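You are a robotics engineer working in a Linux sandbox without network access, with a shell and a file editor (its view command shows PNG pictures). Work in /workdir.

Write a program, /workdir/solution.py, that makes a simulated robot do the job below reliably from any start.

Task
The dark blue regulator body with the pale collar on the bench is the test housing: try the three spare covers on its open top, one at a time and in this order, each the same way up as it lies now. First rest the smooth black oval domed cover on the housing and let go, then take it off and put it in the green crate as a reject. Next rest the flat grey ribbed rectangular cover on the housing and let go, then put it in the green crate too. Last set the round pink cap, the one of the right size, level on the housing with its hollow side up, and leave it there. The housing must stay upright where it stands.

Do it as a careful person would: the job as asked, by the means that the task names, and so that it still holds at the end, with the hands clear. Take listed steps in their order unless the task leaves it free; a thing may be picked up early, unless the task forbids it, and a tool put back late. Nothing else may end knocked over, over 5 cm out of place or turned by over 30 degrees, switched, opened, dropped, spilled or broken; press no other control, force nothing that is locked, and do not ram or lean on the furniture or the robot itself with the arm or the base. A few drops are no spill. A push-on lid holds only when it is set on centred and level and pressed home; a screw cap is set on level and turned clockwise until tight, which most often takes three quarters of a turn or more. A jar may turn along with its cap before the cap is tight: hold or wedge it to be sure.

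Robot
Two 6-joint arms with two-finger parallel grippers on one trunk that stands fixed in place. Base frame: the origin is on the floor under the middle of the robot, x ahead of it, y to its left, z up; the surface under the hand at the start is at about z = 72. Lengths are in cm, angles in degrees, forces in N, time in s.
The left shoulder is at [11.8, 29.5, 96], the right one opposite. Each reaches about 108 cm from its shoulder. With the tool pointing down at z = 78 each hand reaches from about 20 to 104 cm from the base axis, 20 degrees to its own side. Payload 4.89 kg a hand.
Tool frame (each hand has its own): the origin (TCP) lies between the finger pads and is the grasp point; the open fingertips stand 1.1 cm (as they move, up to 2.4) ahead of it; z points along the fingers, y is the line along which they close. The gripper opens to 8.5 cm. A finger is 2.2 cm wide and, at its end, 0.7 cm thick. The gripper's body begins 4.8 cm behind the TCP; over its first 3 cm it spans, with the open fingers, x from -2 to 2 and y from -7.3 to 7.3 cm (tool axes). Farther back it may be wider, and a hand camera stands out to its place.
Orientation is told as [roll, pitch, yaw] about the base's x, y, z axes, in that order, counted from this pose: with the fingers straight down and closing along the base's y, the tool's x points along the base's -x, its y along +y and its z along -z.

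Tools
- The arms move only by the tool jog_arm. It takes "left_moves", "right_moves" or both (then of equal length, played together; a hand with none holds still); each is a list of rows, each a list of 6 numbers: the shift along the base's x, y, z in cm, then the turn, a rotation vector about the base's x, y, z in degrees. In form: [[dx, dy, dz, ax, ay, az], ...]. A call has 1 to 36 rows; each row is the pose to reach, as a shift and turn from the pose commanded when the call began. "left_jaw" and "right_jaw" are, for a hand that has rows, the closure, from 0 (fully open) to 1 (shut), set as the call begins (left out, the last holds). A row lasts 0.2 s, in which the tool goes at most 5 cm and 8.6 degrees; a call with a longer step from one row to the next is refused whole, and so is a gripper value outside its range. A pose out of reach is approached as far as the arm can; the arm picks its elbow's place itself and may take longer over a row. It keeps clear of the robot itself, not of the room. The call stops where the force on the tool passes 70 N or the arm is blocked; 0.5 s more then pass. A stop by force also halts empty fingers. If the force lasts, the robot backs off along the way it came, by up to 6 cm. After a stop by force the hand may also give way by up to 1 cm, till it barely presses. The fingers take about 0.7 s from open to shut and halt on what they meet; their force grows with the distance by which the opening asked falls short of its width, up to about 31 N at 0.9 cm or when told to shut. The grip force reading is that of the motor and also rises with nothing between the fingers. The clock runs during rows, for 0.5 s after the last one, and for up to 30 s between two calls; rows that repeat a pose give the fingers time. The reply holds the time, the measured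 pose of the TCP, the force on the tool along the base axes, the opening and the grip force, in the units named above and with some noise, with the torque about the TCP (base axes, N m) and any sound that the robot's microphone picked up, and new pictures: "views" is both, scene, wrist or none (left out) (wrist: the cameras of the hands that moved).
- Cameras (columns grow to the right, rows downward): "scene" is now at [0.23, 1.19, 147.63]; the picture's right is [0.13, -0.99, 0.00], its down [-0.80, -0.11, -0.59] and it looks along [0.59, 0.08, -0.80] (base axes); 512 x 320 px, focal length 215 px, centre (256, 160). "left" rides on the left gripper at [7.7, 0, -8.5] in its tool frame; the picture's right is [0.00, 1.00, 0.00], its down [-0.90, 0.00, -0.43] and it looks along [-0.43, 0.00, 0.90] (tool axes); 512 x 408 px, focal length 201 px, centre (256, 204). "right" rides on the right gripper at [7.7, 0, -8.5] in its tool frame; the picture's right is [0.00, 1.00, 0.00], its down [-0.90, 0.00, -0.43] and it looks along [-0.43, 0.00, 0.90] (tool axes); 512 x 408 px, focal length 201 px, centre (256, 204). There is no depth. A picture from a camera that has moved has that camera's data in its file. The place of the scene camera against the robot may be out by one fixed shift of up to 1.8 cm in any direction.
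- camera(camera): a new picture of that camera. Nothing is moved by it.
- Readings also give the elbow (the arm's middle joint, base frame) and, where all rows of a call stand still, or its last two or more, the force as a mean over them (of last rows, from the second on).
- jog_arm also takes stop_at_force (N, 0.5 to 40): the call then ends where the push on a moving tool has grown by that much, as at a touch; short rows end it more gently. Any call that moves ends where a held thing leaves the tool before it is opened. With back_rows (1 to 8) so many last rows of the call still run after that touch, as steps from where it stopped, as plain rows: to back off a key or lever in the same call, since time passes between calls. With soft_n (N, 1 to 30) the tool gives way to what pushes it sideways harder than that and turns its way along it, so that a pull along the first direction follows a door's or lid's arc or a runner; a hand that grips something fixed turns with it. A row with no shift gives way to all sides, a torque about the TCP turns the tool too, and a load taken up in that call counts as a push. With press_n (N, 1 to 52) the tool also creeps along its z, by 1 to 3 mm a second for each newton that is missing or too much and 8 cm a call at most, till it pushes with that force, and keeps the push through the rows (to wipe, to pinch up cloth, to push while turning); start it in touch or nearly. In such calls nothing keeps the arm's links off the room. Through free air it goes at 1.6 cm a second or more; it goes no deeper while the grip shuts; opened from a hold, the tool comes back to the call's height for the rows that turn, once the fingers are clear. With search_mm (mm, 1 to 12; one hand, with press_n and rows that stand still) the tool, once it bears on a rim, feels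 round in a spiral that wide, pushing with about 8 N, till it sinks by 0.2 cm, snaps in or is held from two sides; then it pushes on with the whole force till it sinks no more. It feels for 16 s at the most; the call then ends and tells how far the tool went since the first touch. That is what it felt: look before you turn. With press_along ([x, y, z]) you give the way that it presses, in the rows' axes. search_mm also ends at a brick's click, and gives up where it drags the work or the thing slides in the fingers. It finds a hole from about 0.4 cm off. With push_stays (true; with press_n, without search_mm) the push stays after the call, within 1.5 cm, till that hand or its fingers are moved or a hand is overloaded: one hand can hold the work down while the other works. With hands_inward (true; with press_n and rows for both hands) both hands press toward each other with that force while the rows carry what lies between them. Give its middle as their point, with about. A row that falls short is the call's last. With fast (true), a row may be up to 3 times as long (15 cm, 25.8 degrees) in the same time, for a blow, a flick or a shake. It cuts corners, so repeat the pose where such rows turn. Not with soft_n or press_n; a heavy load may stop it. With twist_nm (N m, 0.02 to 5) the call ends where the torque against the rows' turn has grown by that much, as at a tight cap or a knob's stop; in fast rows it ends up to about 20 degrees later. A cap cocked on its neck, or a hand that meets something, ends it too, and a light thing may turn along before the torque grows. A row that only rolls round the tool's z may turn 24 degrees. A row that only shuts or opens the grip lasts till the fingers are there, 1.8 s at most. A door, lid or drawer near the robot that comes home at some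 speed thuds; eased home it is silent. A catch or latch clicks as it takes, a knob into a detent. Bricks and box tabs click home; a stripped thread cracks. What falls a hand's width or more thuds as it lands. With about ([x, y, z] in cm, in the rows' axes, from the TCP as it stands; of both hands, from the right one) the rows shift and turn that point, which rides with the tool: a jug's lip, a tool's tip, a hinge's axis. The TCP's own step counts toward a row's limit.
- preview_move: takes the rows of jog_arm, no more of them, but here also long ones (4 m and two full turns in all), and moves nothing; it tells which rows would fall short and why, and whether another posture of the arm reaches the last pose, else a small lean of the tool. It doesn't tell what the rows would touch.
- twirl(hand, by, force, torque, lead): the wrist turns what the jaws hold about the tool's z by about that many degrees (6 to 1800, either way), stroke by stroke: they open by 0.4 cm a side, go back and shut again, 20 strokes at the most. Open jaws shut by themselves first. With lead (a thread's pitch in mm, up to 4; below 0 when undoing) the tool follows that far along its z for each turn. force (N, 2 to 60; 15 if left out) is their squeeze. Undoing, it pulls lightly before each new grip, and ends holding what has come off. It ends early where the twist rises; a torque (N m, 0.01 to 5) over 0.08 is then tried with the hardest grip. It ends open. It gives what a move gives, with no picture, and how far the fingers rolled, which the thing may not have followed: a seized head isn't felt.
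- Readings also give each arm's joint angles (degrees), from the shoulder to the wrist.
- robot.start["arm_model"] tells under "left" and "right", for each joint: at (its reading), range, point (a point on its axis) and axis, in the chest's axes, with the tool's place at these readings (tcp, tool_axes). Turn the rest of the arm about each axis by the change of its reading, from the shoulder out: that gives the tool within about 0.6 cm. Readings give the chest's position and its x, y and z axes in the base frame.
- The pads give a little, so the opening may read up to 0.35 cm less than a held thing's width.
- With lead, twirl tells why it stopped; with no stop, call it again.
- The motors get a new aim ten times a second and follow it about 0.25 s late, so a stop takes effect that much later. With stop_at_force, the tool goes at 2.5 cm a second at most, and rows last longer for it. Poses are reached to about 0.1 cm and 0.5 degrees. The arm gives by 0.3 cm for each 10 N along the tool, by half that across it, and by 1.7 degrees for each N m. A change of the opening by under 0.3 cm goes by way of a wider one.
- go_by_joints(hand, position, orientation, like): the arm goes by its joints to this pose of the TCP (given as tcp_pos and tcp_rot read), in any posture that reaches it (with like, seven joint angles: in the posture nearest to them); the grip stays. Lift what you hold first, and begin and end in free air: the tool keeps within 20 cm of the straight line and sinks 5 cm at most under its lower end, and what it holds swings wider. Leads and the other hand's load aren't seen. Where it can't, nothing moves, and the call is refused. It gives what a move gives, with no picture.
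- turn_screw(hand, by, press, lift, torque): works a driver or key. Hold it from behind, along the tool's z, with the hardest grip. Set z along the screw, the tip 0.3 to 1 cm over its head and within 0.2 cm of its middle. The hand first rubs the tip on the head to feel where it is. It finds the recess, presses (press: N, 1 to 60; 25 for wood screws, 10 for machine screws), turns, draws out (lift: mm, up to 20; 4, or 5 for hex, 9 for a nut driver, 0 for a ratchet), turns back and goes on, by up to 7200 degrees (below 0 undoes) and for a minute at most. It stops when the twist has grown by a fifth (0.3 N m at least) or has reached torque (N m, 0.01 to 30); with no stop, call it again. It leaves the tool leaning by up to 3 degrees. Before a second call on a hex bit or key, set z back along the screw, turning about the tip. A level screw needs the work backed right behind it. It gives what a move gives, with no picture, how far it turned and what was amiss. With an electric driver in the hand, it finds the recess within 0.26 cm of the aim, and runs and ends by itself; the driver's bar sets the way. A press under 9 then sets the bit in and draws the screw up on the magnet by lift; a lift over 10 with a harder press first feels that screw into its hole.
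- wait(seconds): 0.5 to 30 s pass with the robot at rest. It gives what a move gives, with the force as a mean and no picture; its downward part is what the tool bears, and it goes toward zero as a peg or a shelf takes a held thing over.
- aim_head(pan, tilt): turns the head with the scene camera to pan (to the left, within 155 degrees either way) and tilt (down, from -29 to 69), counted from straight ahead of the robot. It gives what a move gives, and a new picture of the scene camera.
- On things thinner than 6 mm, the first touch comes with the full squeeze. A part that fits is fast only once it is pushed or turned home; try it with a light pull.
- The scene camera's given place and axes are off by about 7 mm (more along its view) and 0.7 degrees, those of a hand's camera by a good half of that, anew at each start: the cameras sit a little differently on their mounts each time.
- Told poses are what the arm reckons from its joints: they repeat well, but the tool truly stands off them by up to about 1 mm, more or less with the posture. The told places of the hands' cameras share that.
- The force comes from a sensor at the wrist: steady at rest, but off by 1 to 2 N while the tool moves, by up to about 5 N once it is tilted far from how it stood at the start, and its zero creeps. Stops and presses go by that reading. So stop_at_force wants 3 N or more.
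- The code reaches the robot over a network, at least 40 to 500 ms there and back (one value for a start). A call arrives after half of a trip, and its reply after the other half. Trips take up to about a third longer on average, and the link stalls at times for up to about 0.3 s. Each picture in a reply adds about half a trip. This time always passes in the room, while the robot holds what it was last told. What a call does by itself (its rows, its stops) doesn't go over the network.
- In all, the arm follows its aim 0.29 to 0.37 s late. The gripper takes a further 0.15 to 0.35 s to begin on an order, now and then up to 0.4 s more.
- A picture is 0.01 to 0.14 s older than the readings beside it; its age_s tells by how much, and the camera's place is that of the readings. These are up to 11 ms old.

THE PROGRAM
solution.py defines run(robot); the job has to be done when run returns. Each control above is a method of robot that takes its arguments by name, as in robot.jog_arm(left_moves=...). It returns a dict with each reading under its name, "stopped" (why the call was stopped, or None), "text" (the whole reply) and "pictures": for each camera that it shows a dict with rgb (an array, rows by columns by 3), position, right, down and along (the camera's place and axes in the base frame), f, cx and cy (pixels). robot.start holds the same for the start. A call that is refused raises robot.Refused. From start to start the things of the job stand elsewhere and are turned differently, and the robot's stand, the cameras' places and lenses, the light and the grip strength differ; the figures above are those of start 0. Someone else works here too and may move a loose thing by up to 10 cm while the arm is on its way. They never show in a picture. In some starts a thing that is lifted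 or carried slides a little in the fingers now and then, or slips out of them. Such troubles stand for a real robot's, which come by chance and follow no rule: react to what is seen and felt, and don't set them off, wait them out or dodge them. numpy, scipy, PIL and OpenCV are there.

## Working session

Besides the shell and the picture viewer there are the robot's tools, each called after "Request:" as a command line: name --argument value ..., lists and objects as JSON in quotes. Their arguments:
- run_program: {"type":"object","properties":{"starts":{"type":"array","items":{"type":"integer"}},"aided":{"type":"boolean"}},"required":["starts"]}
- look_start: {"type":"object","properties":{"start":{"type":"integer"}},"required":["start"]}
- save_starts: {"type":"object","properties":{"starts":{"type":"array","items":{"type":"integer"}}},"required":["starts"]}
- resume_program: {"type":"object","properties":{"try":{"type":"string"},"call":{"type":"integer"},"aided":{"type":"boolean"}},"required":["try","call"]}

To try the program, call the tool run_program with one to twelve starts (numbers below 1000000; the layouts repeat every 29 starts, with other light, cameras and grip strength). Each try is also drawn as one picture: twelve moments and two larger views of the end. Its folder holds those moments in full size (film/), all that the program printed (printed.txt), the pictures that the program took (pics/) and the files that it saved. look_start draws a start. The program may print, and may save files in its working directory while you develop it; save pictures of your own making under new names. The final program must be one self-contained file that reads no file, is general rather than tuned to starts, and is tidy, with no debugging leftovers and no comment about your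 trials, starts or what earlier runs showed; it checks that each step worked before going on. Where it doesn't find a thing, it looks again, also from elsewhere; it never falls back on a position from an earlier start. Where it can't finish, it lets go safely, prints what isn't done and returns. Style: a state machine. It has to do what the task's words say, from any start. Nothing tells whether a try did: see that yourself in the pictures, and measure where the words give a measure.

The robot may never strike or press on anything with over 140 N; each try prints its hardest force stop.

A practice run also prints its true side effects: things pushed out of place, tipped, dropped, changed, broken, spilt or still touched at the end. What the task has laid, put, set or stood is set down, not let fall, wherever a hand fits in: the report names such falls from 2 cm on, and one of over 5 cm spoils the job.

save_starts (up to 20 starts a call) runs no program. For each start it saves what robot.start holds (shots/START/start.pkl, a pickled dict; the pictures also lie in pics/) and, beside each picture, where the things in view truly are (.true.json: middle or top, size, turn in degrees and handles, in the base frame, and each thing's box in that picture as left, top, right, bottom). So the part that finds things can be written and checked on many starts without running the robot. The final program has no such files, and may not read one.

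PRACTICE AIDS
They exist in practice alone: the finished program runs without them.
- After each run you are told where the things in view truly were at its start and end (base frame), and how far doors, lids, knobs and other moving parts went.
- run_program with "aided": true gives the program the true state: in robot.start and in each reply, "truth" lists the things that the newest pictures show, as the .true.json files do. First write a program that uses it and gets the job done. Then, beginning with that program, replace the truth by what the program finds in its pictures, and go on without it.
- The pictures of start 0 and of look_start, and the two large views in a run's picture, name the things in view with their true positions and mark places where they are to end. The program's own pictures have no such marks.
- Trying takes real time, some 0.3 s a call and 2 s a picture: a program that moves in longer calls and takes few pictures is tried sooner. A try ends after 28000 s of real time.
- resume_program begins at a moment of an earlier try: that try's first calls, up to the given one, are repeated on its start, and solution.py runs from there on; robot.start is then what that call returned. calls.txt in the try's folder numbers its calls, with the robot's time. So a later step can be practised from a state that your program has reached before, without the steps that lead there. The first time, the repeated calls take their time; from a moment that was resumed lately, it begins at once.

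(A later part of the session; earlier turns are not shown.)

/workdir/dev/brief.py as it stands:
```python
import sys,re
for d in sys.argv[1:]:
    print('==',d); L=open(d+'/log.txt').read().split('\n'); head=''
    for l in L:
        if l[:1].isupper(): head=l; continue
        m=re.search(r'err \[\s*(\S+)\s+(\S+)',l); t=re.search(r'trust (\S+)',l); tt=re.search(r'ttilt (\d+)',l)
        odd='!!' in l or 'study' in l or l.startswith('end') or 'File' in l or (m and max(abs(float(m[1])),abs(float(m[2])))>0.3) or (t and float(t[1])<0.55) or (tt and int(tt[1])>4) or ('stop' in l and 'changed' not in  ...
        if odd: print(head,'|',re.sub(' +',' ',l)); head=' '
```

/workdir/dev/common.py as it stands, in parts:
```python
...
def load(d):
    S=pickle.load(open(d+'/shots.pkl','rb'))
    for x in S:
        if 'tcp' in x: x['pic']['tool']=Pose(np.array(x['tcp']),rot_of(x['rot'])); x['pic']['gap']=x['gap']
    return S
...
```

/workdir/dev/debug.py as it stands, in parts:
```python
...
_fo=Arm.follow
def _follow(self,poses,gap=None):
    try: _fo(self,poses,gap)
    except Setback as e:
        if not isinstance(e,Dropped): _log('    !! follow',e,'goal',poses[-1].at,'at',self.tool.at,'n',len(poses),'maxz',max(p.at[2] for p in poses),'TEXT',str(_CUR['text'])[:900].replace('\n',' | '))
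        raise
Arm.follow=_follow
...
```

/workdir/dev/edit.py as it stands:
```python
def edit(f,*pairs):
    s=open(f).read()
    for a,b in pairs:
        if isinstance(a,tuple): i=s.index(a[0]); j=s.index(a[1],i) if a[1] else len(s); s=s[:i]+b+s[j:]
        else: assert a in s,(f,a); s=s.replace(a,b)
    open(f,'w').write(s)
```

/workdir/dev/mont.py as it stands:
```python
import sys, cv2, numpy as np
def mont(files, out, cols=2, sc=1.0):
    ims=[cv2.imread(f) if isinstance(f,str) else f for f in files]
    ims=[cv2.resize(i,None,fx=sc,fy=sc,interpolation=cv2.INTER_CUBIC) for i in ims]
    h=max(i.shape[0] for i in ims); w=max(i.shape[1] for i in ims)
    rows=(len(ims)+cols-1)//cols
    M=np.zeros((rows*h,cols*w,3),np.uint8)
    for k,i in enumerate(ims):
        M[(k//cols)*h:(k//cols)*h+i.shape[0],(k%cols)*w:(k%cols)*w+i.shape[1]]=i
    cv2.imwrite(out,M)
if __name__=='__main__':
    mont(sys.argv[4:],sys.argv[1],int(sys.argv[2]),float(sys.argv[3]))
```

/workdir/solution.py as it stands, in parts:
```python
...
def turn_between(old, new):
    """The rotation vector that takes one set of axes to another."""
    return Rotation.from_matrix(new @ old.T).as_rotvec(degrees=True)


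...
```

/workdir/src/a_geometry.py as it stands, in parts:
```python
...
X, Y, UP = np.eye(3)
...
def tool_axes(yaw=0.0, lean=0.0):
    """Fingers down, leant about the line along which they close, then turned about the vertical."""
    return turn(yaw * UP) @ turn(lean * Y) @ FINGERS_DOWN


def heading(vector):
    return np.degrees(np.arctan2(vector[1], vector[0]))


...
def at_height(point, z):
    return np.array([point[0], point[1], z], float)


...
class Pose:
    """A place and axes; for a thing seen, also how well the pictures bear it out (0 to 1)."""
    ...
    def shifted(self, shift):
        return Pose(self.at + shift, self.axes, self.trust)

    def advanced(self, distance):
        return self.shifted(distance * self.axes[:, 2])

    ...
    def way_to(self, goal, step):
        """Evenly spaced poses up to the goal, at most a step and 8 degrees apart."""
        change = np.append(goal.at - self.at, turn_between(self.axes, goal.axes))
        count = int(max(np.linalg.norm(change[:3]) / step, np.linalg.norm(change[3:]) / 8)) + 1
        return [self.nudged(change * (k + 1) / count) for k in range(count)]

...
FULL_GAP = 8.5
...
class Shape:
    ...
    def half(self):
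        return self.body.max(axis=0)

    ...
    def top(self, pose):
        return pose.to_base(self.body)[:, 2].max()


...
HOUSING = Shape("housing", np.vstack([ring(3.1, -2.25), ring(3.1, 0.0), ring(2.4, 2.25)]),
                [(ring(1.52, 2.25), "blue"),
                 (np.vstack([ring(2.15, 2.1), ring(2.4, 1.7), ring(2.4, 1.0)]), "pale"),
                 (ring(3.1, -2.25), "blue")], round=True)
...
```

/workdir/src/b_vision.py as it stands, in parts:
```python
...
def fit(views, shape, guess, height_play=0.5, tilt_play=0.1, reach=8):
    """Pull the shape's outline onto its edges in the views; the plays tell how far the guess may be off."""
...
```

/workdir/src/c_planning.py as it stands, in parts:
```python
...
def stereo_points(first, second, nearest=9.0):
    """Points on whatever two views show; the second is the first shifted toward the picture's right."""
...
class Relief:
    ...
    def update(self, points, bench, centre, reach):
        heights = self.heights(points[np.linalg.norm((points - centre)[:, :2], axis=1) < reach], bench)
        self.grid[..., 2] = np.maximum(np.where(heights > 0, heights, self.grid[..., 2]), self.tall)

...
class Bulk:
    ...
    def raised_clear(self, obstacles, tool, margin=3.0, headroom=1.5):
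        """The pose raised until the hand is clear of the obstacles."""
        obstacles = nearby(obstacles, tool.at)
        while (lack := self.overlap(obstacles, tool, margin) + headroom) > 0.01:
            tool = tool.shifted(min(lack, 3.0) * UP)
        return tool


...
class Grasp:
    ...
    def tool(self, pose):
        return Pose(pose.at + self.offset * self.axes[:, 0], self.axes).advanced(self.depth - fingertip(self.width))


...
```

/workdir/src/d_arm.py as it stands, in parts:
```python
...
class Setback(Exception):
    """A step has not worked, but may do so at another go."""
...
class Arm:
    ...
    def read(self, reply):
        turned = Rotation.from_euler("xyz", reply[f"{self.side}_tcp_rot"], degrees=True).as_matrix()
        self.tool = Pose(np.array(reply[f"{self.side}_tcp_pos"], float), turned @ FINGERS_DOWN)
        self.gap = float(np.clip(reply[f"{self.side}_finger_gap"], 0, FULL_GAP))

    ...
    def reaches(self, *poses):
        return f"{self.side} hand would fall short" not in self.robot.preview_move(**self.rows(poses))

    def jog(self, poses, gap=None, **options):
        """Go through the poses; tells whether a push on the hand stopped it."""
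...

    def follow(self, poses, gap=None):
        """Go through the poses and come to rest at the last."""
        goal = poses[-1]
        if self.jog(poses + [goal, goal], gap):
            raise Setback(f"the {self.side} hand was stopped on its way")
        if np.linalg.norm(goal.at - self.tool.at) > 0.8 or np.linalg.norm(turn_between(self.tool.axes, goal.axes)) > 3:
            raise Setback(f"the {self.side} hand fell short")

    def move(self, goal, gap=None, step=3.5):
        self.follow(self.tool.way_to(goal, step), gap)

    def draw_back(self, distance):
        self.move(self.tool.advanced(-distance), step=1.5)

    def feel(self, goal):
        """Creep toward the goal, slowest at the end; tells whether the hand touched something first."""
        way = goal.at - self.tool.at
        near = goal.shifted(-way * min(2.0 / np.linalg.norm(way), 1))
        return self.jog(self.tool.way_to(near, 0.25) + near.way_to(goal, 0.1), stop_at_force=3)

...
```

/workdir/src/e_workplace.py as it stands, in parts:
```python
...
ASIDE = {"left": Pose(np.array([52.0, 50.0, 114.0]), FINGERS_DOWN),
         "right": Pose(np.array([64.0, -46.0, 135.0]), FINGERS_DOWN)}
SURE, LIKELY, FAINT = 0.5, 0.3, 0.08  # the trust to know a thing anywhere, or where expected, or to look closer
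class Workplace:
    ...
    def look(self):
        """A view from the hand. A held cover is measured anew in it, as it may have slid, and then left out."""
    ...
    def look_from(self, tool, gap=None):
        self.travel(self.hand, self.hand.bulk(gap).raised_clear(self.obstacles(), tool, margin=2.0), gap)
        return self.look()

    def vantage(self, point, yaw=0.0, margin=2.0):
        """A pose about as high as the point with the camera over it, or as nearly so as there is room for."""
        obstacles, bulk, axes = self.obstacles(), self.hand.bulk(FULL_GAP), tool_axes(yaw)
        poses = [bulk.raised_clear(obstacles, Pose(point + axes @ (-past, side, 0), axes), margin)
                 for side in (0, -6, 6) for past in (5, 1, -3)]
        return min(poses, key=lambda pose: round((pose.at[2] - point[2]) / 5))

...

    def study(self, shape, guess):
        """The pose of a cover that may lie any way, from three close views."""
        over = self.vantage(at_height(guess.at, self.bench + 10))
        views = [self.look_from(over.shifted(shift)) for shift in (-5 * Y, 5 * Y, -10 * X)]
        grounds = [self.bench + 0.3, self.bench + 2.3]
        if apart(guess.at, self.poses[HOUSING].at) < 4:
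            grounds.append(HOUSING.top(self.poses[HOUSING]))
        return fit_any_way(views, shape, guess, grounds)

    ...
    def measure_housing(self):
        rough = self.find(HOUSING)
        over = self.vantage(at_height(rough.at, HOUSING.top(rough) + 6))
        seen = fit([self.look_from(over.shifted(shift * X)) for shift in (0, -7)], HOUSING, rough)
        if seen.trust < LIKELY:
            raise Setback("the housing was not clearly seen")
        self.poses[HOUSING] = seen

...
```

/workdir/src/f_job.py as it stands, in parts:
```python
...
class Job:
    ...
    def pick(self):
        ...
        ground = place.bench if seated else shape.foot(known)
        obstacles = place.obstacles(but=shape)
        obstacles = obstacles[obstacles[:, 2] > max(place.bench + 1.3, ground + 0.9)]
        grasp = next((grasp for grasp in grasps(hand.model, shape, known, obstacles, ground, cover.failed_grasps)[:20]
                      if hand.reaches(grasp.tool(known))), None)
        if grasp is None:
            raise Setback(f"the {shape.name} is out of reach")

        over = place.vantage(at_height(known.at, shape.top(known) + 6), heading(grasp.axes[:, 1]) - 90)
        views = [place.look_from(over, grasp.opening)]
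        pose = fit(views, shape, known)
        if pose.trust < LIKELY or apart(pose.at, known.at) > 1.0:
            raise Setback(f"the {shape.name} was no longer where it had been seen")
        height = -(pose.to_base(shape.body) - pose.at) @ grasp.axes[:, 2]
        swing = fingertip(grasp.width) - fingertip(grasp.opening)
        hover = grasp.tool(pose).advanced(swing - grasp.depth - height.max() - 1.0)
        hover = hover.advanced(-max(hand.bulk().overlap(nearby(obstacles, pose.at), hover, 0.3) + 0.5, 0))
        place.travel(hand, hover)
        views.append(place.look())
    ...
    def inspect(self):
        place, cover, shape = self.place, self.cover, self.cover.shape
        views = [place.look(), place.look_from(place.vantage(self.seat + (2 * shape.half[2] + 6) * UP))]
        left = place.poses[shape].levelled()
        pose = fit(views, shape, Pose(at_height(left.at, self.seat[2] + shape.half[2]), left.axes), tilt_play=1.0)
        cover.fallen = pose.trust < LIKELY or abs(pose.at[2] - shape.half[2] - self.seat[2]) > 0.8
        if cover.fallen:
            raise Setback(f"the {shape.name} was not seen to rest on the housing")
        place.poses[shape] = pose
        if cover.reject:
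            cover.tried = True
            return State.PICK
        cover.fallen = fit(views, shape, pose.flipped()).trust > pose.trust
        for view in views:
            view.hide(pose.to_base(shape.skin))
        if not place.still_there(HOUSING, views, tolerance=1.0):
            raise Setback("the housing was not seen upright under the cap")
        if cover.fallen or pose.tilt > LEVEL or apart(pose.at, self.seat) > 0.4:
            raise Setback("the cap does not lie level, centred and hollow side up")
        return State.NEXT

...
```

View /workdir/runs/014_start100/side.png

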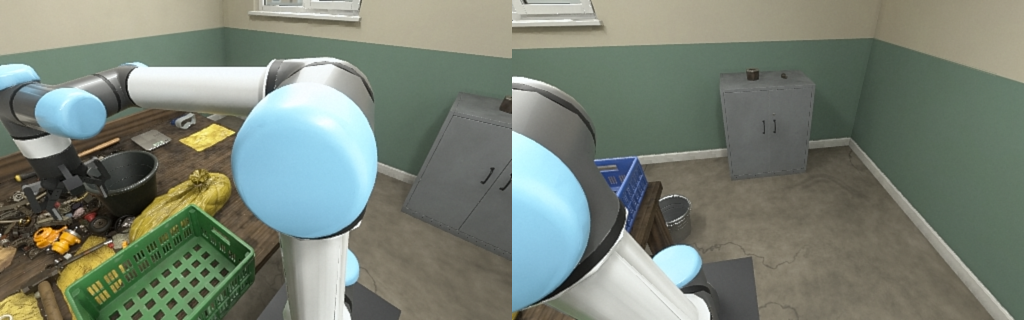

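```bash
cd /workdir && python - <<'E'
import pickle,glob,json,numpy as np
np.set_printoptions(precision=2,suppress=True)
s=pickle.load(open('shots/0/start.pkl','rb'))
for sd in ('left','right'):
    m=s['arm_model'][sd]
    for k in m: print(sd,k,np.array(m[k]).round(2).tolist())
seen={}
for d in sorted(glob.glob('shots/*'),key=lambda p:int(p.split('/')[1])):
    T={}
    for f in glob.glob(d+'/pics/*.true.json'):
        j=json.load(open(f))
        for t in (j if isinstance(j,list) else j.get('things',[])):
            T[t['name']]=t
    g=lambda n:(np.round(T[n].get('centre',T[n].get('middle',[0,0]))[:2]).astype(int).tolist() if n in T else None)
    n=int(d.split('/')[1])
    if n<29: print(n,g('green crate'),g('regulator body'),g('domed plastic cover'),g('ribbed plastic cover'),g('bottle cap'))
E
```

```text
left at [-24.9, -4.81, 0.0, 94.6, 89.78, 90.02, -24.83]
left range [[-170.0, 170.0], [-95.0, 112.0], [0.0, 0.0], [2.0, 164.0], [-66.0, 273.0], [-170.0, 170.0], [-175.0, 175.0]]
left point [[6.0, 42.0, 0.0], [11.81, 29.48, 0.0], [11.81, 29.48, 0.0], [3.06, 39.86, 42.35], [38.62, 56.37, 42.49], [43.96, 44.85, 42.49], [53.03, 49.06, 32.49]]
left axis [[0.0, 0.0, -1.0], [-0.42, 0.91, 0.0], [0.0, 0.0, 0.0], [-0.42, 0.91, 0.0], [0.42, -0.91, 0.0], [0.91, 0.42, -0.0], [0.0, -0.0, 1.0]]Traceback (most recent call last):
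  File "<stdin>", line 6, in <module>
numpy._core._exceptions._UFuncOutputCastingError: Cannot cast ufunc 'multiply' output from dtype('float64') to dtype('bool') with casting rule 'same_kind'
```

```bash
cd /workdir && python - <<'E'
import pickle,glob,json,numpy as np
np.set_printoptions(precision=2,suppress=True)
for d in sorted(glob.glob('shots/*'),key=lambda p:int(p.split('/')[1])):
    T={}
    for f in glob.glob(d+'/pics/*.true.json'):
        j=json.load(open(f))
        for t in (j if isinstance(j,list) else j.get('things',[])):
            T[t['name']]=t
    g=lambda n:(np.round(T[n].get('centre',T[n].get('middle',[0,0]))[:2]).astype(int).tolist() if n in T else None)
    n=int(d.split('/')[1])
    if n<29: print(n,g('green crate'),g('regulator body'),g('domed plastic cover'),g('ribbed plastic cover'),g('bottle cap'))
E
```

```text
0 [40, -19] [86, 22] [45, 19] [62, 18] [45, 34]
1 [36, -24] [81, 17] [41, 15] [59, 16] [42, 37]
2 [40, -24] [86, 17] [46, 12] [62, 16] [47, 22]
3 [36, -24] [81, 17] [40, 6] [54, 15] [41, 34]
4 [36, -29] [81, 12] [45, 11] [60, 8] [44, 35]
5 None [81, 17] [43, 17] [55, 15] [48, 32]
6 [36, -24] [81, 17] [41, 17] [56, 13] [42, 29]
7 [36, -29] [81, 12] [44, 20] [55, 7] [46, 35]
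8 [36, -24] [81, 17] [44, 14] [56, 14] [48, 32]
9 [36, -24] [81, 17] [41, 6] [55, 13] [44, 36]
10 [36, -24] [81, 17] [41, 17] [59, 14] [42, 38]
11 [40, -19] [86, 22] [45, 12] [61, 19] [52, 43]
12 [40, -24] [86, 17] [46, 7] [64, 14] [51, 25]
13 [40, -19] [86, 22] [47, 9] [62, 19] [46, 31]
14 [40, -19] [86, 22] [45, 22] [61, 18] [53, 22]
15 [40, -24] [86, 17] [45, 11] [61, 13] [45, 34]
16 [36, -29] [81, 12] [43, 13] [59, 8] [40, 32]
17 [46, -24] [91, 17] [50, 9] [66, 13] [56, 23]
18 [36, -24] [81, 17] [41, 8] [59, 15] [48, 39]
19 [36, -24] [81, 17] [42, 6] [60, 16] [41, 22]
20 [40, -19] [86, 22] [46, 10] [61, 18] [50, 41]
21 None [81, 17] [41, 11] [56, 14] [48, 23]
22 [40, -19] [86, 22] [45, 23] [60, 20] [52, 37]
23 None [81, 17] [41, 7] [58, 13] [43, 36]
24 None [81, 22] [44, 19] [56, 20] [43, 38]
25 [36, -24] [81, 17] [41, 3] [58, 14] [42, 27]
26 [40, -24] [86, 17] [48, 19] [64, 14] [46, 38]
27 [36, -19] [81, 22] [40, 9] [58, 21] [47, 43]
28 None [81, 17] [44, 20] [56, 15] [48, 32]
```

```bash
cd /workdir && cat dev/edit.py && python - <<'E'
exec(open('dev/edit.py').read())
edit('src/e_workplace.py',
('np.array([64.0, -46.0, 135.0])','np.array([48.0, -66.0, 125.0])'),
(('    def vantage(','    def study('),'''    def look_over(self, point, shifts=(0,), yaw=0.0, margin=2.0, gap=None):
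        """A view for each shift from about the point's height, with the camera as nearly over the point as room
        and reach allow; no views where they do not."""
        obstacles, bulk, axes = self.obstacles(), self.hand.bulk(FULL_GAP), tool_axes(yaw)
        vantages = [bulk.raised_clear(obstacles, Pose(point + axes @ (-past, side, 0), axes), margin)
                    for side in (0, -6, 6) for past in (5, 1, -3, 10, -8)]
        for vantage in sorted(vantages, key=lambda pose: round((pose.at[2] - point[2]) / 5)):
            poses = [bulk.raised_clear(obstacles, vantage.shifted(shift), margin=2.0) for shift in shifts]
            if vantage.at[2] < self.bench + 45 and self.hand.reaches(*poses):
                return [self.look_from(pose, gap) for pose in poses]
        return []

    def scan(self, point, rise):
        """Two views side by side from above the point; they also renew the relief there."""
        views = self.look_over(at_height(point, self.bench + rise), (-2.5 * Y, 2.5 * Y), margin=5.5,
                               gap=None if self.hand.load else FULL_GAP)
        if views:
            self.relief.update(stereo_points(*views), self.bench, point, reach=24)
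        return views

'''),
('''        over = self.vantage(at_height(guess.at, self.bench + 10))
        views = [self.look_from(over.shifted(shift)) for shift in (-5 * Y, 5 * Y, -10 * X)]
''','''        views = self.look_over(at_height(guess.at, self.bench + 10), (-5 * Y, 5 * Y, -10 * X))
'''),
('''        over = self.vantage(at_height(rough.at, HOUSING.top(rough) + 6))
        seen = fit([self.look_from(over.shifted(shift * X)) for shift in (0, -7)], HOUSING, rough)
''','''        seen = fit(self.look_over(at_height(rough.at, HOUSING.top(rough) + 6), (0, -7 * X)), HOUSING, rough)
'''))
edit('src/f_job.py',
('''        over = place.vantage(at_height(known.at, shape.top(known) + 6), heading(grasp.axes[:, 1]) - 90)
        views = [place.look_from(over, grasp.opening)]
''','''        views = place.look_over(at_height(known.at, shape.top(known) + 6), yaw=heading(grasp.axes[:, 1]) - 90,
                                gap=grasp.opening)
'''),
('[place.look(), place.look_from(place.vantage(self.seat + (2 * shape.half[2] + 6) * UP))]','[place.look()] + place.look_over(self.seat + (2 * shape.half[2] + 6) * UP)'))
edit('src/d_arm.py',
('''    def draw_back(self, distance):
        self.move(self.tool.advanced(-distance), step=1.5)
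''','''    def draw_back(self, distance):
        """Go back along the fingers by that distance, or as far as the arm reaches."""
        if self.jog(self.tool.way_to(self.tool.advanced(-distance), 1.5)):
            raise Setback(f"the {self.side} hand was caught as it drew back")
'''))
E
sed -n 50,85p src/e_workplace.py
```

```text
def edit(f,*pairs):
    s=open(f).read()
    for a,b in pairs:
        if isinstance(a,tuple): i=s.index(a[0]); j=s.index(a[1],i) if a[1] else len(s); s=s[:i]+b+s[j:]
        else: assert a in s,(f,a); s=s.replace(a,b)
    open(f,'w').write(s)
    def look(self):
        """A view from the hand. A held cover is measured anew in it, as it may have slid, and then left out."""
        view, load = View(self.picture(), self.mount, self.gains), self.hand.load
        if load:
            still, tipped = (fit([view], load.shape, self.hand.held, *plays, reach=6) for plays in ((0.03, 0.1), (0.3, 10)))
            seen = tipped if tipped.trust > still.trust + 0.08 else still
            if seen.trust > LIKELY:
                load.pose = seen.seen_from(self.hand.tool)
            view.hide(self.hand.held.to_base(load.shape.skin * 1.05))
        return view

    def look_from(self, tool, gap=None):
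        self.travel(self.hand, self.hand.bulk(gap).raised_clear(self.obstacles(), tool, margin=2.0), gap)
        return self.look()

    def look_over(self, point, shifts=(0,), yaw=0.0, margin=2.0, gap=None):
        """A view for each shift from about the point's height, with the camera as nearly over the point as room
        and reach allow; no views where they do not."""
        obstacles, bulk, axes = self.obstacles(), self.hand.bulk(FULL_GAP), tool_axes(yaw)
        vantages = [bulk.raised_clear(obstacles, Pose(point + axes @ (-past, side, 0), axes), margin)
                    for side in (0, -6, 6) for past in (5, 1, -3, 10, -8)]
        for vantage in sorted(vantages, key=lambda pose: round((pose.at[2] - point[2]) / 5)):
            poses = [bulk.raised_clear(obstacles, vantage.shifted(shift), margin=2.0) for shift in shifts]
            if vantage.at[2] < self.bench + 45 and self.hand.reaches(*poses):
                return [self.look_from(pose, gap) for pose in poses]
        return []

    def scan(self, point, rise):
        """Two views side by side from above the point; they also renew the relief there."""
        views = self.look_over(at_height(point, self.bench + rise), (-2.5 * Y, 2.5 * Y), margin=5.5,
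                               gap=None if self.hand.load else FULL_GAP)
        if views:
            self.relief.update(stereo_points(*views), self.bench, point, reach=24)
        return views

    def study(self, shape, guess):
```

```bash
cd /workdir && python - <<'E'
exec(open('dev/edit.py').read())
edit('src/d_arm.py',
(('    def follow(','    def feel('),'''    def follow(self, poses, gap=None, slack=0.8):
        """Go through the poses and come to rest at the last."""
        goal = poses[-1]
        if self.jog(poses + [goal, goal], gap):
            raise Setback(f"the {self.side} hand was stopped on its way")
        turned = np.linalg.norm(turn_between(self.tool.axes, goal.axes))
        if np.linalg.norm(goal.at - self.tool.at) > slack or turned > 3:
            raise Setback(f"the {self.side} hand fell short")

    def move(self, goal, gap=None, step=3.5):
        self.follow(self.tool.way_to(goal, step), gap)

    def draw_back(self, distance):
        """Go back along the fingers by that distance, or as far as the arm reaches."""
        self.follow(self.tool.way_to(self.tool.advanced(-distance), 1.5), slack=np.inf)

'''))
edit('dev/debug.py',('def _follow(self,poses,gap=None):','def _follow(self,poses,gap=None,**k):'),('_fo(self,poses,gap)','_fo(self,poses,gap,**k)'),("str(_CUR['text'])[:900].replace('\\n',' | ')","[l for l in str(_CUR['text']).split('\\n') if 'reach' in l or 'stop' in l]"))
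E
cat src/*.py dev/debug.py > solution.py
```

```text
(no output)
```

Request:
run_program --starts '[103,104,25,19,7,27,11,14]' --aided true

```text
start 103: the program ran to its end; ended at 326 s after 248 calls; force stops 0; side effects: none; picture: runs/015_start103/film.png
truly, at the start (base frame, cm): domed plastic cover middle [42.8, 13.4, 73.4], turned 120.0 degrees; regulator body middle [81.4, 12.2, 74.6], turned -100.0 degrees; crate plastic top [35.5, -29.1, 73.2], turned -90.0 degrees; ribbed plastic cover middle [59.4, 7.9, 72.6], turned -168.0 degrees; bottle cap middle [40.4, 32.3, 72.8], turned 4.0 degrees; green crate middle [35.5, -29.1, 80.5], turned -90.0 degrees; yellow sack end middle [66.7, -14.9, 72.2], turned -90.0 degrees; broken plastic housing middle [64.9, -27.0, 73.4], turned 156.0 degrees; club hammer middle [61.7, -3.0, 73.9], turned -93.0 degrees; plastic chip middle [70.2, -23.7, 72.9], turned -86.0 degrees; cold chisel middle [73.8, -16.6, 73.1], turned -99.0 degrees; trodden yellow sack middle [63.9, 22.7, 72.2], turned -90.0 degrees
truly, at the end (base frame, cm): domed plastic cover middle [38.7, -23.0, 74.6], turned 123.0 degrees; regulator body middle [81.4, 12.2, 74.6], turned -99.0 degrees; crate plastic top [35.8, -29.2, 73.2], turned -90.0 degrees; ribbed plastic cover middle [38.8, -35.1, 73.4], turned 90.0 degrees; bottle cap middle [81.5, 12.2, 77.7], turned 3.0 degrees; trodden yellow sack middle [63.9, 22.7, 72.2], turned -90.0 degrees; threaded plastic ring middle [74.0, 17.0, 74.1], turned -1.0 degrees; threaded plastic ring middle [74.6, 24.2, 74.3], turned 3.0 degrees; plastic cap middle [72.0, 22.6, 73.2], turned 146.0 degrees; plastic ring middle [67.4, 7.8, 72.8], turned -96.0 degrees; plastic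 collar middle [81.4, 12.2, 76.2], turned -99.0 degrees; valve spindle middle [82.7, 20.2, 73.2], turned -89.0 degrees; rubber diaphragm middle [76.8, 28.7, 73.6], turned -81.0 degrees; plastic collar middle [79.2, 26.3, 74.0], turned -96.0 degrees; threaded plastic ring middle [78.8, 22.3, 73.0], turned -92.0 degrees; brass nipple middle [74.0, 31.9, 72.9], turned 6.0 degrees
truly, parts that move: red regulator knob turns from 0 (shut) to 90 (open) degrees: -0 at the start, -0 to -0 on the way, -0 at the end; pliers handle turns from 0 (shut) to 28 (open) degrees: 0 at the start, 0 to 0 on the way, 0 at the end
Setback in LOCATE: the left hand fell short
Setback in LOCATE: the left hand fell short
Done: both rejects were tried and are in the crate, and the pink cap is on the housing.

start 104: the program ran to its end; ended at 302 s after 174 calls; force stops 0; side effects: none; picture: runs/015_start104/film.png
truly, at the start (base frame, cm): domed plastic cover middle [50.5, 9.1, 73.4], turned -59.0 degrees; regulator body middle [91.4, 17.2, 74.6], turned -100.0 degrees; crate plastic top [45.5, -24.1, 73.2], turned -90.0 degrees; ribbed plastic cover middle [66.0, 13.0, 72.6], turned -90.0 degrees; bottle cap middle [55.8, 23.0, 72.8], turned -90.0 degrees; green crate middle [45.5, -24.1, 80.5], turned -90.0 degrees
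truly, at the end (base frame, cm): domed plastic cover middle [48.3, -18.3, 74.6], turned -58.0 degrees; regulator body middle [91.4, 17.2, 74.6], turned -99.0 degrees; crate plastic top [45.5, -24.1, 73.2], turned -90.0 degrees; ribbed plastic cover middle [48.4, -30.0, 73.4], turned -90.0 degrees; bottle cap middle [91.5, 17.1, 77.7], turned -134.0 degrees; trodden yellow sack middle [73.9, 27.7, 72.2], turned -90.0 degrees; plastic ring middle [77.4, 12.8, 72.8], turned -96.0 degrees; threaded plastic ring middle [84.0, 22.0, 74.1], turned -1.0 degrees; plastic cap middle [82.0, 27.5, 73.2], turned 146.0 degrees; cap nut middle [79.6, 3.7, 72.7], turned -79.0 degrees; threaded plastic ring middle [84.6, 29.2, 74.3], turned 2.0 degrees; club hammer middle [71.7, 2.0, 73.9], turned -93.0 degrees; plastic collar middle [91.4, 17.2, 76.2], turned -99.0 degrees; valve spindle middle [92.7, 25.2, 73.2], turned -89.0 degrees; small pawl middle [86.5, 9.2, 72.2], turned 57.0 degrees; threaded plastic ring middle [88.8, 27.3, 73.0], turned -92.0 degrees
truly, parts that move: red regulator knob turns from 0 (shut) to 90 (open) degrees: -0 at the start, -0 to -0 on the way, -0 at the end; pliers handle turns from 0 (shut) to 28 (open) degrees: 0 at the start, 0 to 0 on the way, 0 at the end
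Done: both rejects were tried and are in the crate, and the pink cap is on the housing.

start 25: the program ran to its end; ended at 285 s after 166 calls; force stops 0; side effects: none; picture: runs/015_start25/film.png
truly, at the start (base frame, cm): domed plastic cover middle [41.3, 3.4, 73.4], turned 10.0 degrees; regulator body middle [81.4, 17.2, 74.6], turned -100.0 degrees; crate plastic top [35.5, -24.1, 73.2], turned -90.0 degrees; ribbed plastic cover middle [58.4, 13.9, 72.6], turned 69.0 degrees; bottle cap middle [42.0, 26.6, 72.8], turned -178.0 degrees; green crate middle [35.5, -24.1, 80.5], turned -90.0 degrees; broken plastic housing middle [64.9, -22.0, 73.4], turned 156.0 degrees
truly, at the end (base frame, cm): domed plastic cover middle [38.7, -18.2, 74.6], turned 105.0 degrees; regulator body middle [81.4, 17.2, 74.6], turned -99.0 degrees; crate plastic top [35.7, -24.2, 73.2], turned -89.0 degrees; ribbed plastic cover middle [38.7, -30.1, 73.4], turned -89.0 degrees; bottle cap middle [81.5, 17.2, 77.7], turned -179.0 degrees; plastic ring middle [67.4, 12.8, 72.8], turned -96.0 degrees; threaded plastic ring middle [74.0, 22.0, 74.1], turned -1.0 degrees; trodden yellow sack middle [63.9, 27.7, 72.2], turned -90.0 degrees; plastic collar middle [81.4, 17.2, 76.2], turned -99.0 degrees; plastic cap middle [72.0, 27.6, 73.2], turned 146.0 degrees; threaded plastic ring middle [74.6, 29.2, 74.3], turned 3.0 degrees; club hammer middle [61.7, 2.0, 73.9], turned -93.0 degrees; valve spindle middle [82.7, 25.2, 73.2], turned -89.0 degrees; small pawl middle [76.5, 9.3, 72.2], turned 57.0 degrees; threaded plastic ring middle [78.8, 27.3, 73.0], turned -92.0 degrees; hex nut middle [79.6, 13.6, 72.3], turned -62.0 degrees
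truly, parts that move: red regulator knob turns from 0 (shut) to 90 (open) degrees: -0 at the start, -0 to -0 on the way, -0 at the end; pliers handle turns from 0 (shut) to 28 (open) degrees: 0 at the start, 0 to 0 on the way, 0 at the end
Done: both rejects were tried and are in the crate, and the pink cap is on the housing.

start 19: the program ran to its end; ended at 348 s after 195 calls; force stops 0; side effects: none; picture: runs/015_start19/film.png
truly, at the start (base frame, cm): domed plastic cover middle [41.6, 6.3, 73.4], turned -172.0 degrees; regulator body middle [81.4, 17.2, 74.6], turned -100.0 degrees; crate plastic top [35.5, -24.1, 73.2], turned -90.0 degrees; ribbed plastic cover middle [59.9, 15.5, 72.6], turned -101.0 degrees; bottle cap middle [40.8, 22.3, 72.8], turned -113.0 degrees; green crate middle [35.5, -24.1, 80.5], turned -90.0 degrees; broken plastic housing middle [64.9, -22.0, 73.4], turned 156.0 degrees; trodden yellow sack middle [63.9, 27.7, 72.2], turned -90.0 degrees
truly, at the end (base frame, cm): domed plastic cover middle [38.7, -17.9, 74.6], turned -72.0 degrees; regulator body middle [81.4, 17.2, 74.6], turned -99.0 degrees; crate plastic top [35.8, -24.2, 73.2], turned -90.0 degrees; ribbed plastic cover middle [39.0, -30.0, 73.4], turned -89.0 degrees; bottle cap middle [81.4, 17.3, 77.7], turned -102.0 degrees; plastic ring middle [67.4, 12.8, 72.8], turned -96.0 degrees; threaded plastic ring middle [74.0, 22.0, 74.1], turned -1.0 degrees; trodden yellow sack middle [63.9, 27.7, 72.2], turned -90.0 degrees; plastic collar middle [81.4, 17.2, 76.2], turned -99.0 degrees; plastic cap middle [72.0, 27.6, 73.2], turned 146.0 degrees; threaded plastic ring middle [74.6, 29.2, 74.3], turned 2.0 degrees; club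 hammer middle [61.7, 2.0, 73.9], turned -93.0 degrees; valve spindle middle [82.7, 25.2, 73.2], turned -89.0 degrees; small pawl middle [76.5, 9.3, 72.2], turned 57.0 degrees; threaded plastic ring middle [78.8, 27.3, 73.0], turned -92.0 degrees; hex nut middle [79.6, 13.6, 72.3], turned -62.0 degrees
truly, parts that move: red regulator knob turns from 0 (shut) to 90 (open) degrees: -0 at the start, -0 to -0 on the way, -0 at the end; pliers handle turns from 0 (shut) to 28 (open) degrees: 0 at the start, 0 to 0 on the way, 0 at the end
Setback in PICK: it slipped out of the fingers
Done: both rejects were tried and are in the crate, and the pink cap is on the housing.

start 7: the program ran to its end; ended at 306 s after 166 calls; force stops 0; side effects: none; picture: runs/015_start7/film.png
truly, at the start (base frame, cm): domed plastic cover middle [44.1, 19.5, 73.4], turned 49.0 degrees; regulator body middle [81.4, 12.2, 74.6], turned -100.0 degrees; crate plastic top [35.5, -29.1, 73.2], turned -90.0 degrees; ribbed plastic cover middle [55.1, 7.0, 72.6], turned 12.0 degrees; bottle cap middle [46.4, 35.3, 72.8], turned 38.0 degrees; yellow sack end middle [66.7, -14.9, 72.2], turned -90.0 degrees; green crate middle [35.5, -29.1, 80.5], turned -90.0 degrees; broken plastic housing middle [64.9, -27.0, 73.4], turned 156.0 degrees; club hammer middle [61.7, -3.0, 73.9], turned -93.0 degrees; plastic chip middle [70.2, -23.8, 72.9], turned -87.0 degrees; cold chisel middle [73.8, -16.6, 73.1], turned -99.0 degrees; open cream sack middle [45.7, 67.5, 81.6], turned -90.0 degrees; cap nut middle [69.6, -1.3, 72.7], turned -79.0 degrees; pipe bush middle [76.3, -8.4, 73.6], turned -77.0 degrees; black sandal middle [75.4, 52.6, 75.6], turned 68.0 degrees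; zinc shard middle [76.0, -2.3, 73.0], turned -87.0 degrees
truly, at the end (base frame, cm): domed plastic cover middle [38.6, -23.2, 74.6], turned 45.0 degrees; regulator body middle [81.4, 12.2, 74.6], turned -100.0 degrees; crate plastic top [35.8, -29.2, 73.2], turned -90.0 degrees; ribbed plastic cover middle [38.7, -35.2, 73.4], turned 91.0 degrees; bottle cap middle [81.4, 12.2, 77.7], turned 38.0 degrees; trodden yellow sack middle [63.9, 22.7, 72.2], turned -90.0 degrees; threaded plastic ring middle [74.0, 17.0, 74.1], turned -1.0 degrees; threaded plastic ring middle [74.6, 24.2, 74.3], turned 3.0 degrees; plastic cap middle [72.0, 22.5, 73.2], turned 146.0 degrees; plastic ring middle [67.4, 7.8, 72.8], turned -96.0 degrees; plastic collar middle [81.4, 12.2, 76.2], turned -100.0 degrees; valve spindle middle [82.7, 20.2, 73.2], turned -89.0 degrees; rubber diaphragm middle [76.8, 28.7, 73.6], turned -81.0 degrees; plastic collar middle [79.2, 26.2, 74.0], turned -96.0 degrees; threaded plastic ring middle [78.8, 22.3, 73.0], turned -92.0 degrees; brass nipple middle [74.0, 31.9, 72.9], turned 6.0 degrees
truly, parts that move: orange regulator knob turns from 0 (shut) to 90 (open) degrees: 0 at the start, 0 to 0 on the way, 0 at the end; red regulator knob turns from 0 (shut) to 90 (open) degrees: -0 at the start, -0 to -0 on the way, -0 at the end; pliers handle turns from 0 (shut) to 28 (open) degrees: 0 at the start, 0 to 0 on the way, 0 at the end
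Done: both rejects were tried and are in the crate, and the pink cap is on the housing.

start 27: the program ran to its end; ended at 297 s after 211 calls; force stops 0; side effects: none; picture: runs/015_start27/film.png
truly, at the start (base frame, cm): domed plastic cover middle [39.8, 8.7, 73.4], turned 108.0 degrees; regulator body middle [81.4, 22.2, 74.6], turned -100.0 degrees; crate plastic top [35.5, -19.1, 73.2], turned -90.0 degrees; ribbed plastic cover middle [57.7, 20.7, 72.6], turned 39.0 degrees; bottle cap middle [46.6, 43.3, 72.8], turned -51.0 degrees; broken plastic housing middle [64.9, -17.0, 73.4], turned 156.0 degrees; green crate middle [35.5, -19.1, 80.5], turned -90.0 degrees; yellow sack end middle [66.7, -4.9, 72.2], turned -90.0 degrees; plastic chip middle [70.2, -13.7, 72.9], turned -86.0 degrees; cold chisel middle [73.8, -6.6, 73.1], turned -99.0 degrees; trodden yellow sack middle [63.9, 32.7, 72.2], turned -90.0 degrees; club hammer middle [61.7, 7.0, 73.9], turned -93.0 degrees; grey sack end middle [70.3, -24.1, 72.2], turned -90.0 degrees; threaded plastic ring middle [74.6, 34.2, 74.3], turned 3.0 degrees; plastic cap middle [72.0, 32.6, 73.2], turned 146.0 degrees; pipe bush middle [76.3, 1.6, 73.6], turned -77.0 degrees
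truly, at the end (base frame, cm): domed plastic cover middle [38.8, -13.5, 74.6], turned -136.0 degrees; regulator body middle [81.4, 22.2, 74.6], turned -99.0 degrees; crate plastic top [35.7, -19.2, 73.2], turned -89.0 degrees; ribbed plastic cover middle [38.7, -25.1, 73.4], turned 90.0 degrees; bottle cap middle [81.5, 22.2, 77.7], turned -141.0 degrees; plastic ring middle [67.4, 17.8, 72.8], turned -96.0 degrees; club hammer middle [61.7, 7.0, 73.9], turned -93.0 degrees; threaded plastic ring middle [74.0, 27.0, 74.1], turned -1.0 degrees; plastic collar middle [81.4, 22.2, 76.2], turned -99.0 degrees; trodden yellow sack middle [63.9, 32.7, 72.2], turned -90.0 degrees; small pawl middle [76.5, 14.3, 72.2], turned 57.0 degrees; plastic cap middle [72.0, 32.6, 73.2], turned 146.0 degrees; zinc shard middle [76.0, 7.7, 73.0], turned -87.0 degrees; threaded plastic ring middle [74.6, 34.2, 74.3], turned 3.0 degrees; hex nut middle [79.6, 18.6, 72.3], turned -62.0 degrees; valve spindle middle [82.7, 30.2, 73.2], turned -89.0 degrees
truly, parts that move: orange regulator knob turns from 0 (shut) to 90 (open) degrees: 0 at the start, 0 to 0 on the way, 0 at the end; red regulator knob turns from 0 (shut) to 90 (open) degrees: -0 at the start, -0 to -0 on the way, -0 at the end; pliers handle turns from 0 (shut) to 28 (open) degrees: 0 at the start, 0 to 0 on the way, 0 at the end
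Done: both rejects were tried and are in the crate, and the pink cap is on the housing.

start 11: the program ran to its end; ended at 297 s after 167 calls; force stops 0; side effects: none; picture: runs/015_start11/film.png
truly, at the start (base frame, cm): domed plastic cover middle [45.1, 11.6, 73.4], turned 162.0 degrees; regulator body middle [86.4, 22.2, 74.6], turned -100.0 degrees; crate plastic top [40.5, -19.1, 73.2], turned -90.0 degrees; ribbed plastic cover middle [60.7, 19.4, 72.6], turned 143.0 degrees; bottle cap middle [51.6, 43.0, 72.8], turned 103.0 degrees; green crate middle [40.5, -19.1, 80.5], turned -90.0 degrees
truly, at the end (base frame, cm): domed plastic cover middle [43.7, -13.4, 74.6], turned -76.0 degrees; regulator body middle [86.4, 22.2, 74.6], turned -100.0 degrees; crate plastic top [40.5, -19.1, 73.2], turned -90.0 degrees; ribbed plastic cover middle [43.6, -25.1, 73.4], turned 89.0 degrees; bottle cap middle [86.4, 22.2, 77.7], turned 28.0 degrees; plastic ring middle [72.4, 17.8, 72.8], turned -96.0 degrees; trodden yellow sack middle [68.9, 32.7, 72.2], turned -90.0 degrees; club hammer middle [66.7, 7.0, 73.9], turned -93.0 degrees; threaded plastic ring middle [79.0, 27.0, 74.1], turned -1.0 degrees; plastic collar middle [86.4, 22.2, 76.2], turned -100.0 degrees; plastic cap middle [77.0, 32.6, 73.2], turned 146.0 degrees; small pawl middle [81.5, 14.3, 72.2], turned 57.0 degrees; zinc shard middle [81.0, 7.7, 73.0], turned -87.0 degrees; threaded plastic ring middle [79.6, 34.2, 74.3], turned 2.0 degrees; hex nut middle [84.6, 18.6, 72.3], turned -62.0 degrees; valve spindle middle [87.7, 30.2, 73.2], turned -89.0 degrees
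truly, parts that move: orange regulator knob turns from 0 (shut) to 90 (open) degrees: 0 at the start, 0 to 0 on the way, 0 at the end; red regulator knob turns from 0 (shut) to 90 (open) degrees: -0 at the start, -0 to -0 on the way, -0 at the end; pliers handle turns from 0 (shut) to 28 (open) degrees: 0 at the start, 0 to 0 on the way, 0 at the end
Done: both rejects were tried and are in the crate, and the pink cap is on the housing.

start 14: the program ran to its end; ended at 295 s after 167 calls; force stops 0; side effects: none; picture: runs/015_start14/film.png
truly, at the start (base frame, cm): domed plastic cover middle [44.7, 22.5, 73.4], turned -146.0 degrees; regulator body middle [86.4, 22.2, 74.6], turned -100.0 degrees; crate plastic top [40.5, -19.1, 73.2], turned -90.0 degrees; ribbed plastic cover middle [61.0, 18.0, 72.6], turned -90.0 degrees; bottle cap middle [53.4, 21.6, 72.8], turned 178.0 degrees; green crate middle [40.5, -19.1, 80.5], turned -90.0 degrees
truly, at the end (base frame, cm): domed plastic cover middle [43.5, -13.4, 74.6], turned -154.0 degrees; regulator body middle [86.4, 22.2, 74.6], turned -99.0 degrees; crate plastic top [40.5, -19.1, 73.2], turned -90.0 degrees; ribbed plastic cover middle [43.6, -25.0, 73.4], turned -90.0 degrees; bottle cap middle [86.4, 22.2, 77.7], turned 165.0 degrees; plastic ring middle [72.4, 17.8, 72.8], turned -96.0 degrees; trodden yellow sack middle [68.9, 32.7, 72.2], turned -90.0 degrees; club hammer middle [66.7, 7.0, 73.9], turned -93.0 degrees; threaded plastic ring middle [79.0, 27.0, 74.1], turned -1.0 degrees; plastic collar middle [86.4, 22.2, 76.2], turned -99.0 degrees; plastic cap middle [77.0, 32.6, 73.2], turned 146.0 degrees; small pawl middle [81.5, 14.3, 72.2], turned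 57.0 degrees; zinc shard middle [81.0, 7.7, 73.0], turned -87.0 degrees; threaded plastic ring middle [79.6, 34.2, 74.3], turned 3.0 degrees; hex nut middle [84.6, 18.6, 72.3], turned -62.0 degrees; valve spindle middle [87.7, 30.2, 73.2], turned -89.0 degrees
truly, parts that move: orange regulator knob turns from 0 (shut) to 90 (open) degrees: 0 at the start, 0 to 0 on the way, 0 at the end; red regulator knob turns from 0 (shut) to 90 (open) degrees: -0 at the start, -0 to -0 on the way, -0 at the end; pliers handle turns from 0 (shut) to 28 (open) degrees: 0 at the start, 0 to 0 on the way, 0 at the end
Done: both rejects were tried and are in the crate, and the pink cap is on the housing.
```

```bash
cd /workdir && python dev/brief.py runs/015_* | cut -c1-260
```

```text
== runs/015_start103
SURVEY black t=0 call=0 shot=0 |  black d [96.14 64.47 73.74] tilt 0 trust 0.45 err [53.34 51.07 0.34] ttilt 0
LOCATE black t=74 call=42 shot=18 |  !! follow the left hand fell short goal [ 88.14 67.97 100.26] at [ 85.01 48.39 117.05] n 28 maxz 117.4408630996107 TEXT ['left hand out of reach, approached as far as the arm can: row 19 (row 19: joint 3 at its end (1 is at
  |  !! the left hand fell short
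LOCATE black t=81 call=46 shot=18 |  !! follow the left hand fell short goal [ 88.14 67.97 100.26] at [ 85.39 52.66 116.07] n 9 maxz 116.79716962401184 TEXT ['left hand out of reach, approached as far as the arm can: row 3 (row 3: joint 3 at its end (1 is at t
  |  !! the left hand fell short
PICK black t=131 call=128 shot=32 |  grip w 7.9 gap 7.96 yaw 2 lean 1 rel [0.02 0. 0.09]
NEXT pink  t=322 call=247 shot=59 | end t 325.5 cpu 29
== runs/015_start104
REJECT grey  t=233 call=136 shot=38 |  held grey ri [ 48.39 -29.99 97.25] tilt 1 trust 0.49 err [-0.01 0.11 0.05] ttilt 1 slid [ 0. 0.07 -0. ]
NEXT pink  t=298 call=173 shot=47 | end t 302.3 cpu 24
== runs/015_start11
PICK black t=85 call=47 shot=20 |  black d [45.07 11.49 73.45] tilt 0 trust 0.42 err [-0.03 -0.01 -2.35] ttilt 0
NEXT pink  t=293 call=166 shot=47 | end t 297.3 cpu 23
== runs/015_start14
PICK grey  t=173 call=96 shot=31 |  grip w 6.4 gap 6.40 yaw -0 lean 1 rel [0.03 0.02 1.56]
NEXT pink  t=291 call=166 shot=47 | end t 295.3 cpu 22
== runs/015_start19
PICK black t=86 call=47 shot=20 |  !! it slipped out of the fingers
LOCATE black t=114 call=61 shot=22 |  study from [42.39 6.62 73.21] 0.82 -> black d [42.42 6.62 73.42] tilt 1 trust 0.82 err [-0.08 -0.08 0.02] ttilt 0
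PICK black t=128 call=73 shot=27 |  grip w 7.9 gap 7.80 yaw -66 lean 1 rel [-0.04 0.03 0.02]
TRY_ON black t=154 call=85 shot=29 |  held black d [81.15 17.17 80.57] tilt 3 trust 0.67 err [-0.15 0.07 0.07] ttilt 8 slid [ 0.16 -0.02 -0.38]
REJECT black t=194 call=108 shot=34 |  held black d [ 38.63 -18.38 99. ] tilt 1 trust 0.83 err [ 0.03 -0.28 0. ] ttilt 5 slid [-0.02 -0.2 -0.01]
NEXT pink  t=344 call=194 shot=54 | end t 347.8 cpu 30
== runs/015_start25
SURVEY black t=0 call=0 shot=0 |  black d [41.53 3.51 73.68] tilt 0 trust 0.51 err [0.23 0.11 0.28] ttilt 0
PICK black t=82 call=47 shot=20 |  black d [41.27 3.05 73.15] tilt 0 trust 0.48 err [ 0.07 -0.45 -2.65] ttilt 0
TRY_ON black t=103 call=59 shot=22 |  held black d [81.23 17.26 80.52] tilt 4 trust 0.71 err [ 0.03 0.16 -0.08] ttilt 5 slid [ 0.34 -0.01 -0.28]
NEXT pink  t=281 call=165 shot=47 | end t 284.9 cpu 24
== runs/015_start27
SURVEY black t=0 call=0 shot=0 |  black d [109.52 60.71 73.68] tilt 0 trust 0.55 err [69.72 52.01 0.28] ttilt 0
PICK black t=91 call=88 shot=22 |  black d [39.61 8.45 73.19] tilt 0 trust 0.39 err [-0.09 -0.25 -2.61] ttilt 0
NEXT pink  t=293 call=210 shot=49 | end t 296.8 cpu 23
== runs/015_start7
NEXT pink  t=302 call=165 shot=47 | end t 306.3 cpu 23
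```

```bash
cd /workdir && cat dev/common.py dev/data.py; cat dev/t5.py
```

```text
import pickle,glob,sys,time,warnings
exec(''.join(open(f).read() for f in sorted(glob.glob('/workdir/src/*.py'))))
sys.path.insert(0,'/workdir/dev')
from mont import mont
np.set_printoptions(precision=2,suppress=True,linewidth=200)
SH={'domed':DOME,'ribbed':PLATE,'bottle':CAP,'regulator body':HOUSING,'green crate':CRATE}
def rot_of(rpy): return Rotation.from_euler('xyz',rpy,degrees=True).as_matrix()@FINGERS_DOWN
def load(d):
    S=pickle.load(open(d+'/shots.pkl','rb'))
    for x in S:
        if 'tcp' in x: x['pic']['tool']=Pose(np.array(x['tcp']),rot_of(x['rot'])); x['pic']['gap']=x['gap']
    return S
def tpose(t): return Pose(np.array(t['centre'],float),turn(t['yaw']*UP))
def draw(view,shape,pose,half=55,sc=3,txt=''):
    im=np.clip(view.rgb*(0.6+0.4*view.clear[...,None])+(1-view.clear[...,None])*np.array([40,0,0]),0,255).astype(np.uint8)[:,:,::-1]
    c=view.pixels(pose.at); 
    M=np.array([[sc,0,sc*(half-c[0])],[0,sc,sc*(half-c[1])]]); im=cv2.warpAffine(im,M,(int(2*half*sc),)*2,flags=cv2.INTER_CUBIC)
    for col,own,spots,outw in outlines(view,shape,pose):
        m,pl=edges(view,col,spots,outw,2)
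        for s,mm,p in zip(spots,m,pl):
            cv2.circle(im,tuple(np.round(M@np.r_[s,1]).astype(int).tolist()),1,(0,255,0) if p>0.12 and abs(mm)<1.2 else (0,0,255),-1)
    cv2.putText(im,txt,(2,14),0,0.45,(255,255,0),1)
    return im
exec(open('/workdir/dev/data.py').read())
import os
def calibrated(d):
    S=load(d); f=d+'/cal.pkl'
    if not os.path.exists(f):
        cal=[x['pic'] for x in S if x['tag']=='cal']
        m,b=calibrate(cal,np.array([60,20,72.])); pickle.dump((m,b,colour_gains(cal)),open(f,'wb'))
    m,b,g=pickle.load(open(f,'rb'))
    for x in S:
        if x['tag']!='scene': x['v']=(lambda x=x: View(x['pic'],m,g))
    return S,b
def tp2(x,n=None):
    t=x['truth'][n or x['name']]; T=tpose(t)
    return Pose(T.at,T.axes@turn(180*X)) if t['tilt']>170 else T
RUNS=[f'runs/005_start{s}' for s in (0,1,3,4,5,6)]+['runs/007_start7','runs/007_start0']
def data(d):
    D=pickle.load(open(d+'/data.pkl','rb')); m,b,g=D['cal']
    for x in D['shots']:
        x['pic']['rgb']=cv2.imdecode(x['pic']['rgb'],1); x['pic']['tool']=Pose(*x['tool']); x['v']=(lambda x=x: View(x['pic'],m,g))
    return D['shots'],b,D
exec(open('dev/common.py').read())
E={}
for r in RUNS:
    S,b=calibrated(r)
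    for x in S:
        if x['tag']=='scene' or x['name'] not in sys.argv[2:]: continue
        v=x['v'](); n=x['name']; T=tp2(x)
        p=fit([v],SH[n],T.nudged(np.array([.3,-.3,0,0,0,5])),float(sys.argv[1]),reach=6)
        if x['truth'][n]['tilt']<2: E.setdefault((n,x['tag']),[]).append(np.r_[(p.at-T.at)@x['pic']['tool'].axes*(-1,1,-1),wrap(heading(p.axes[:,0])-heading(T.axes[:,0]),180),p.trust])
for k in sorted(E):
    e=np.array(E[k]); print(str(k).ljust(26),len(e),e.mean(0),e.std(0),e[:,4].min().round(2))
```

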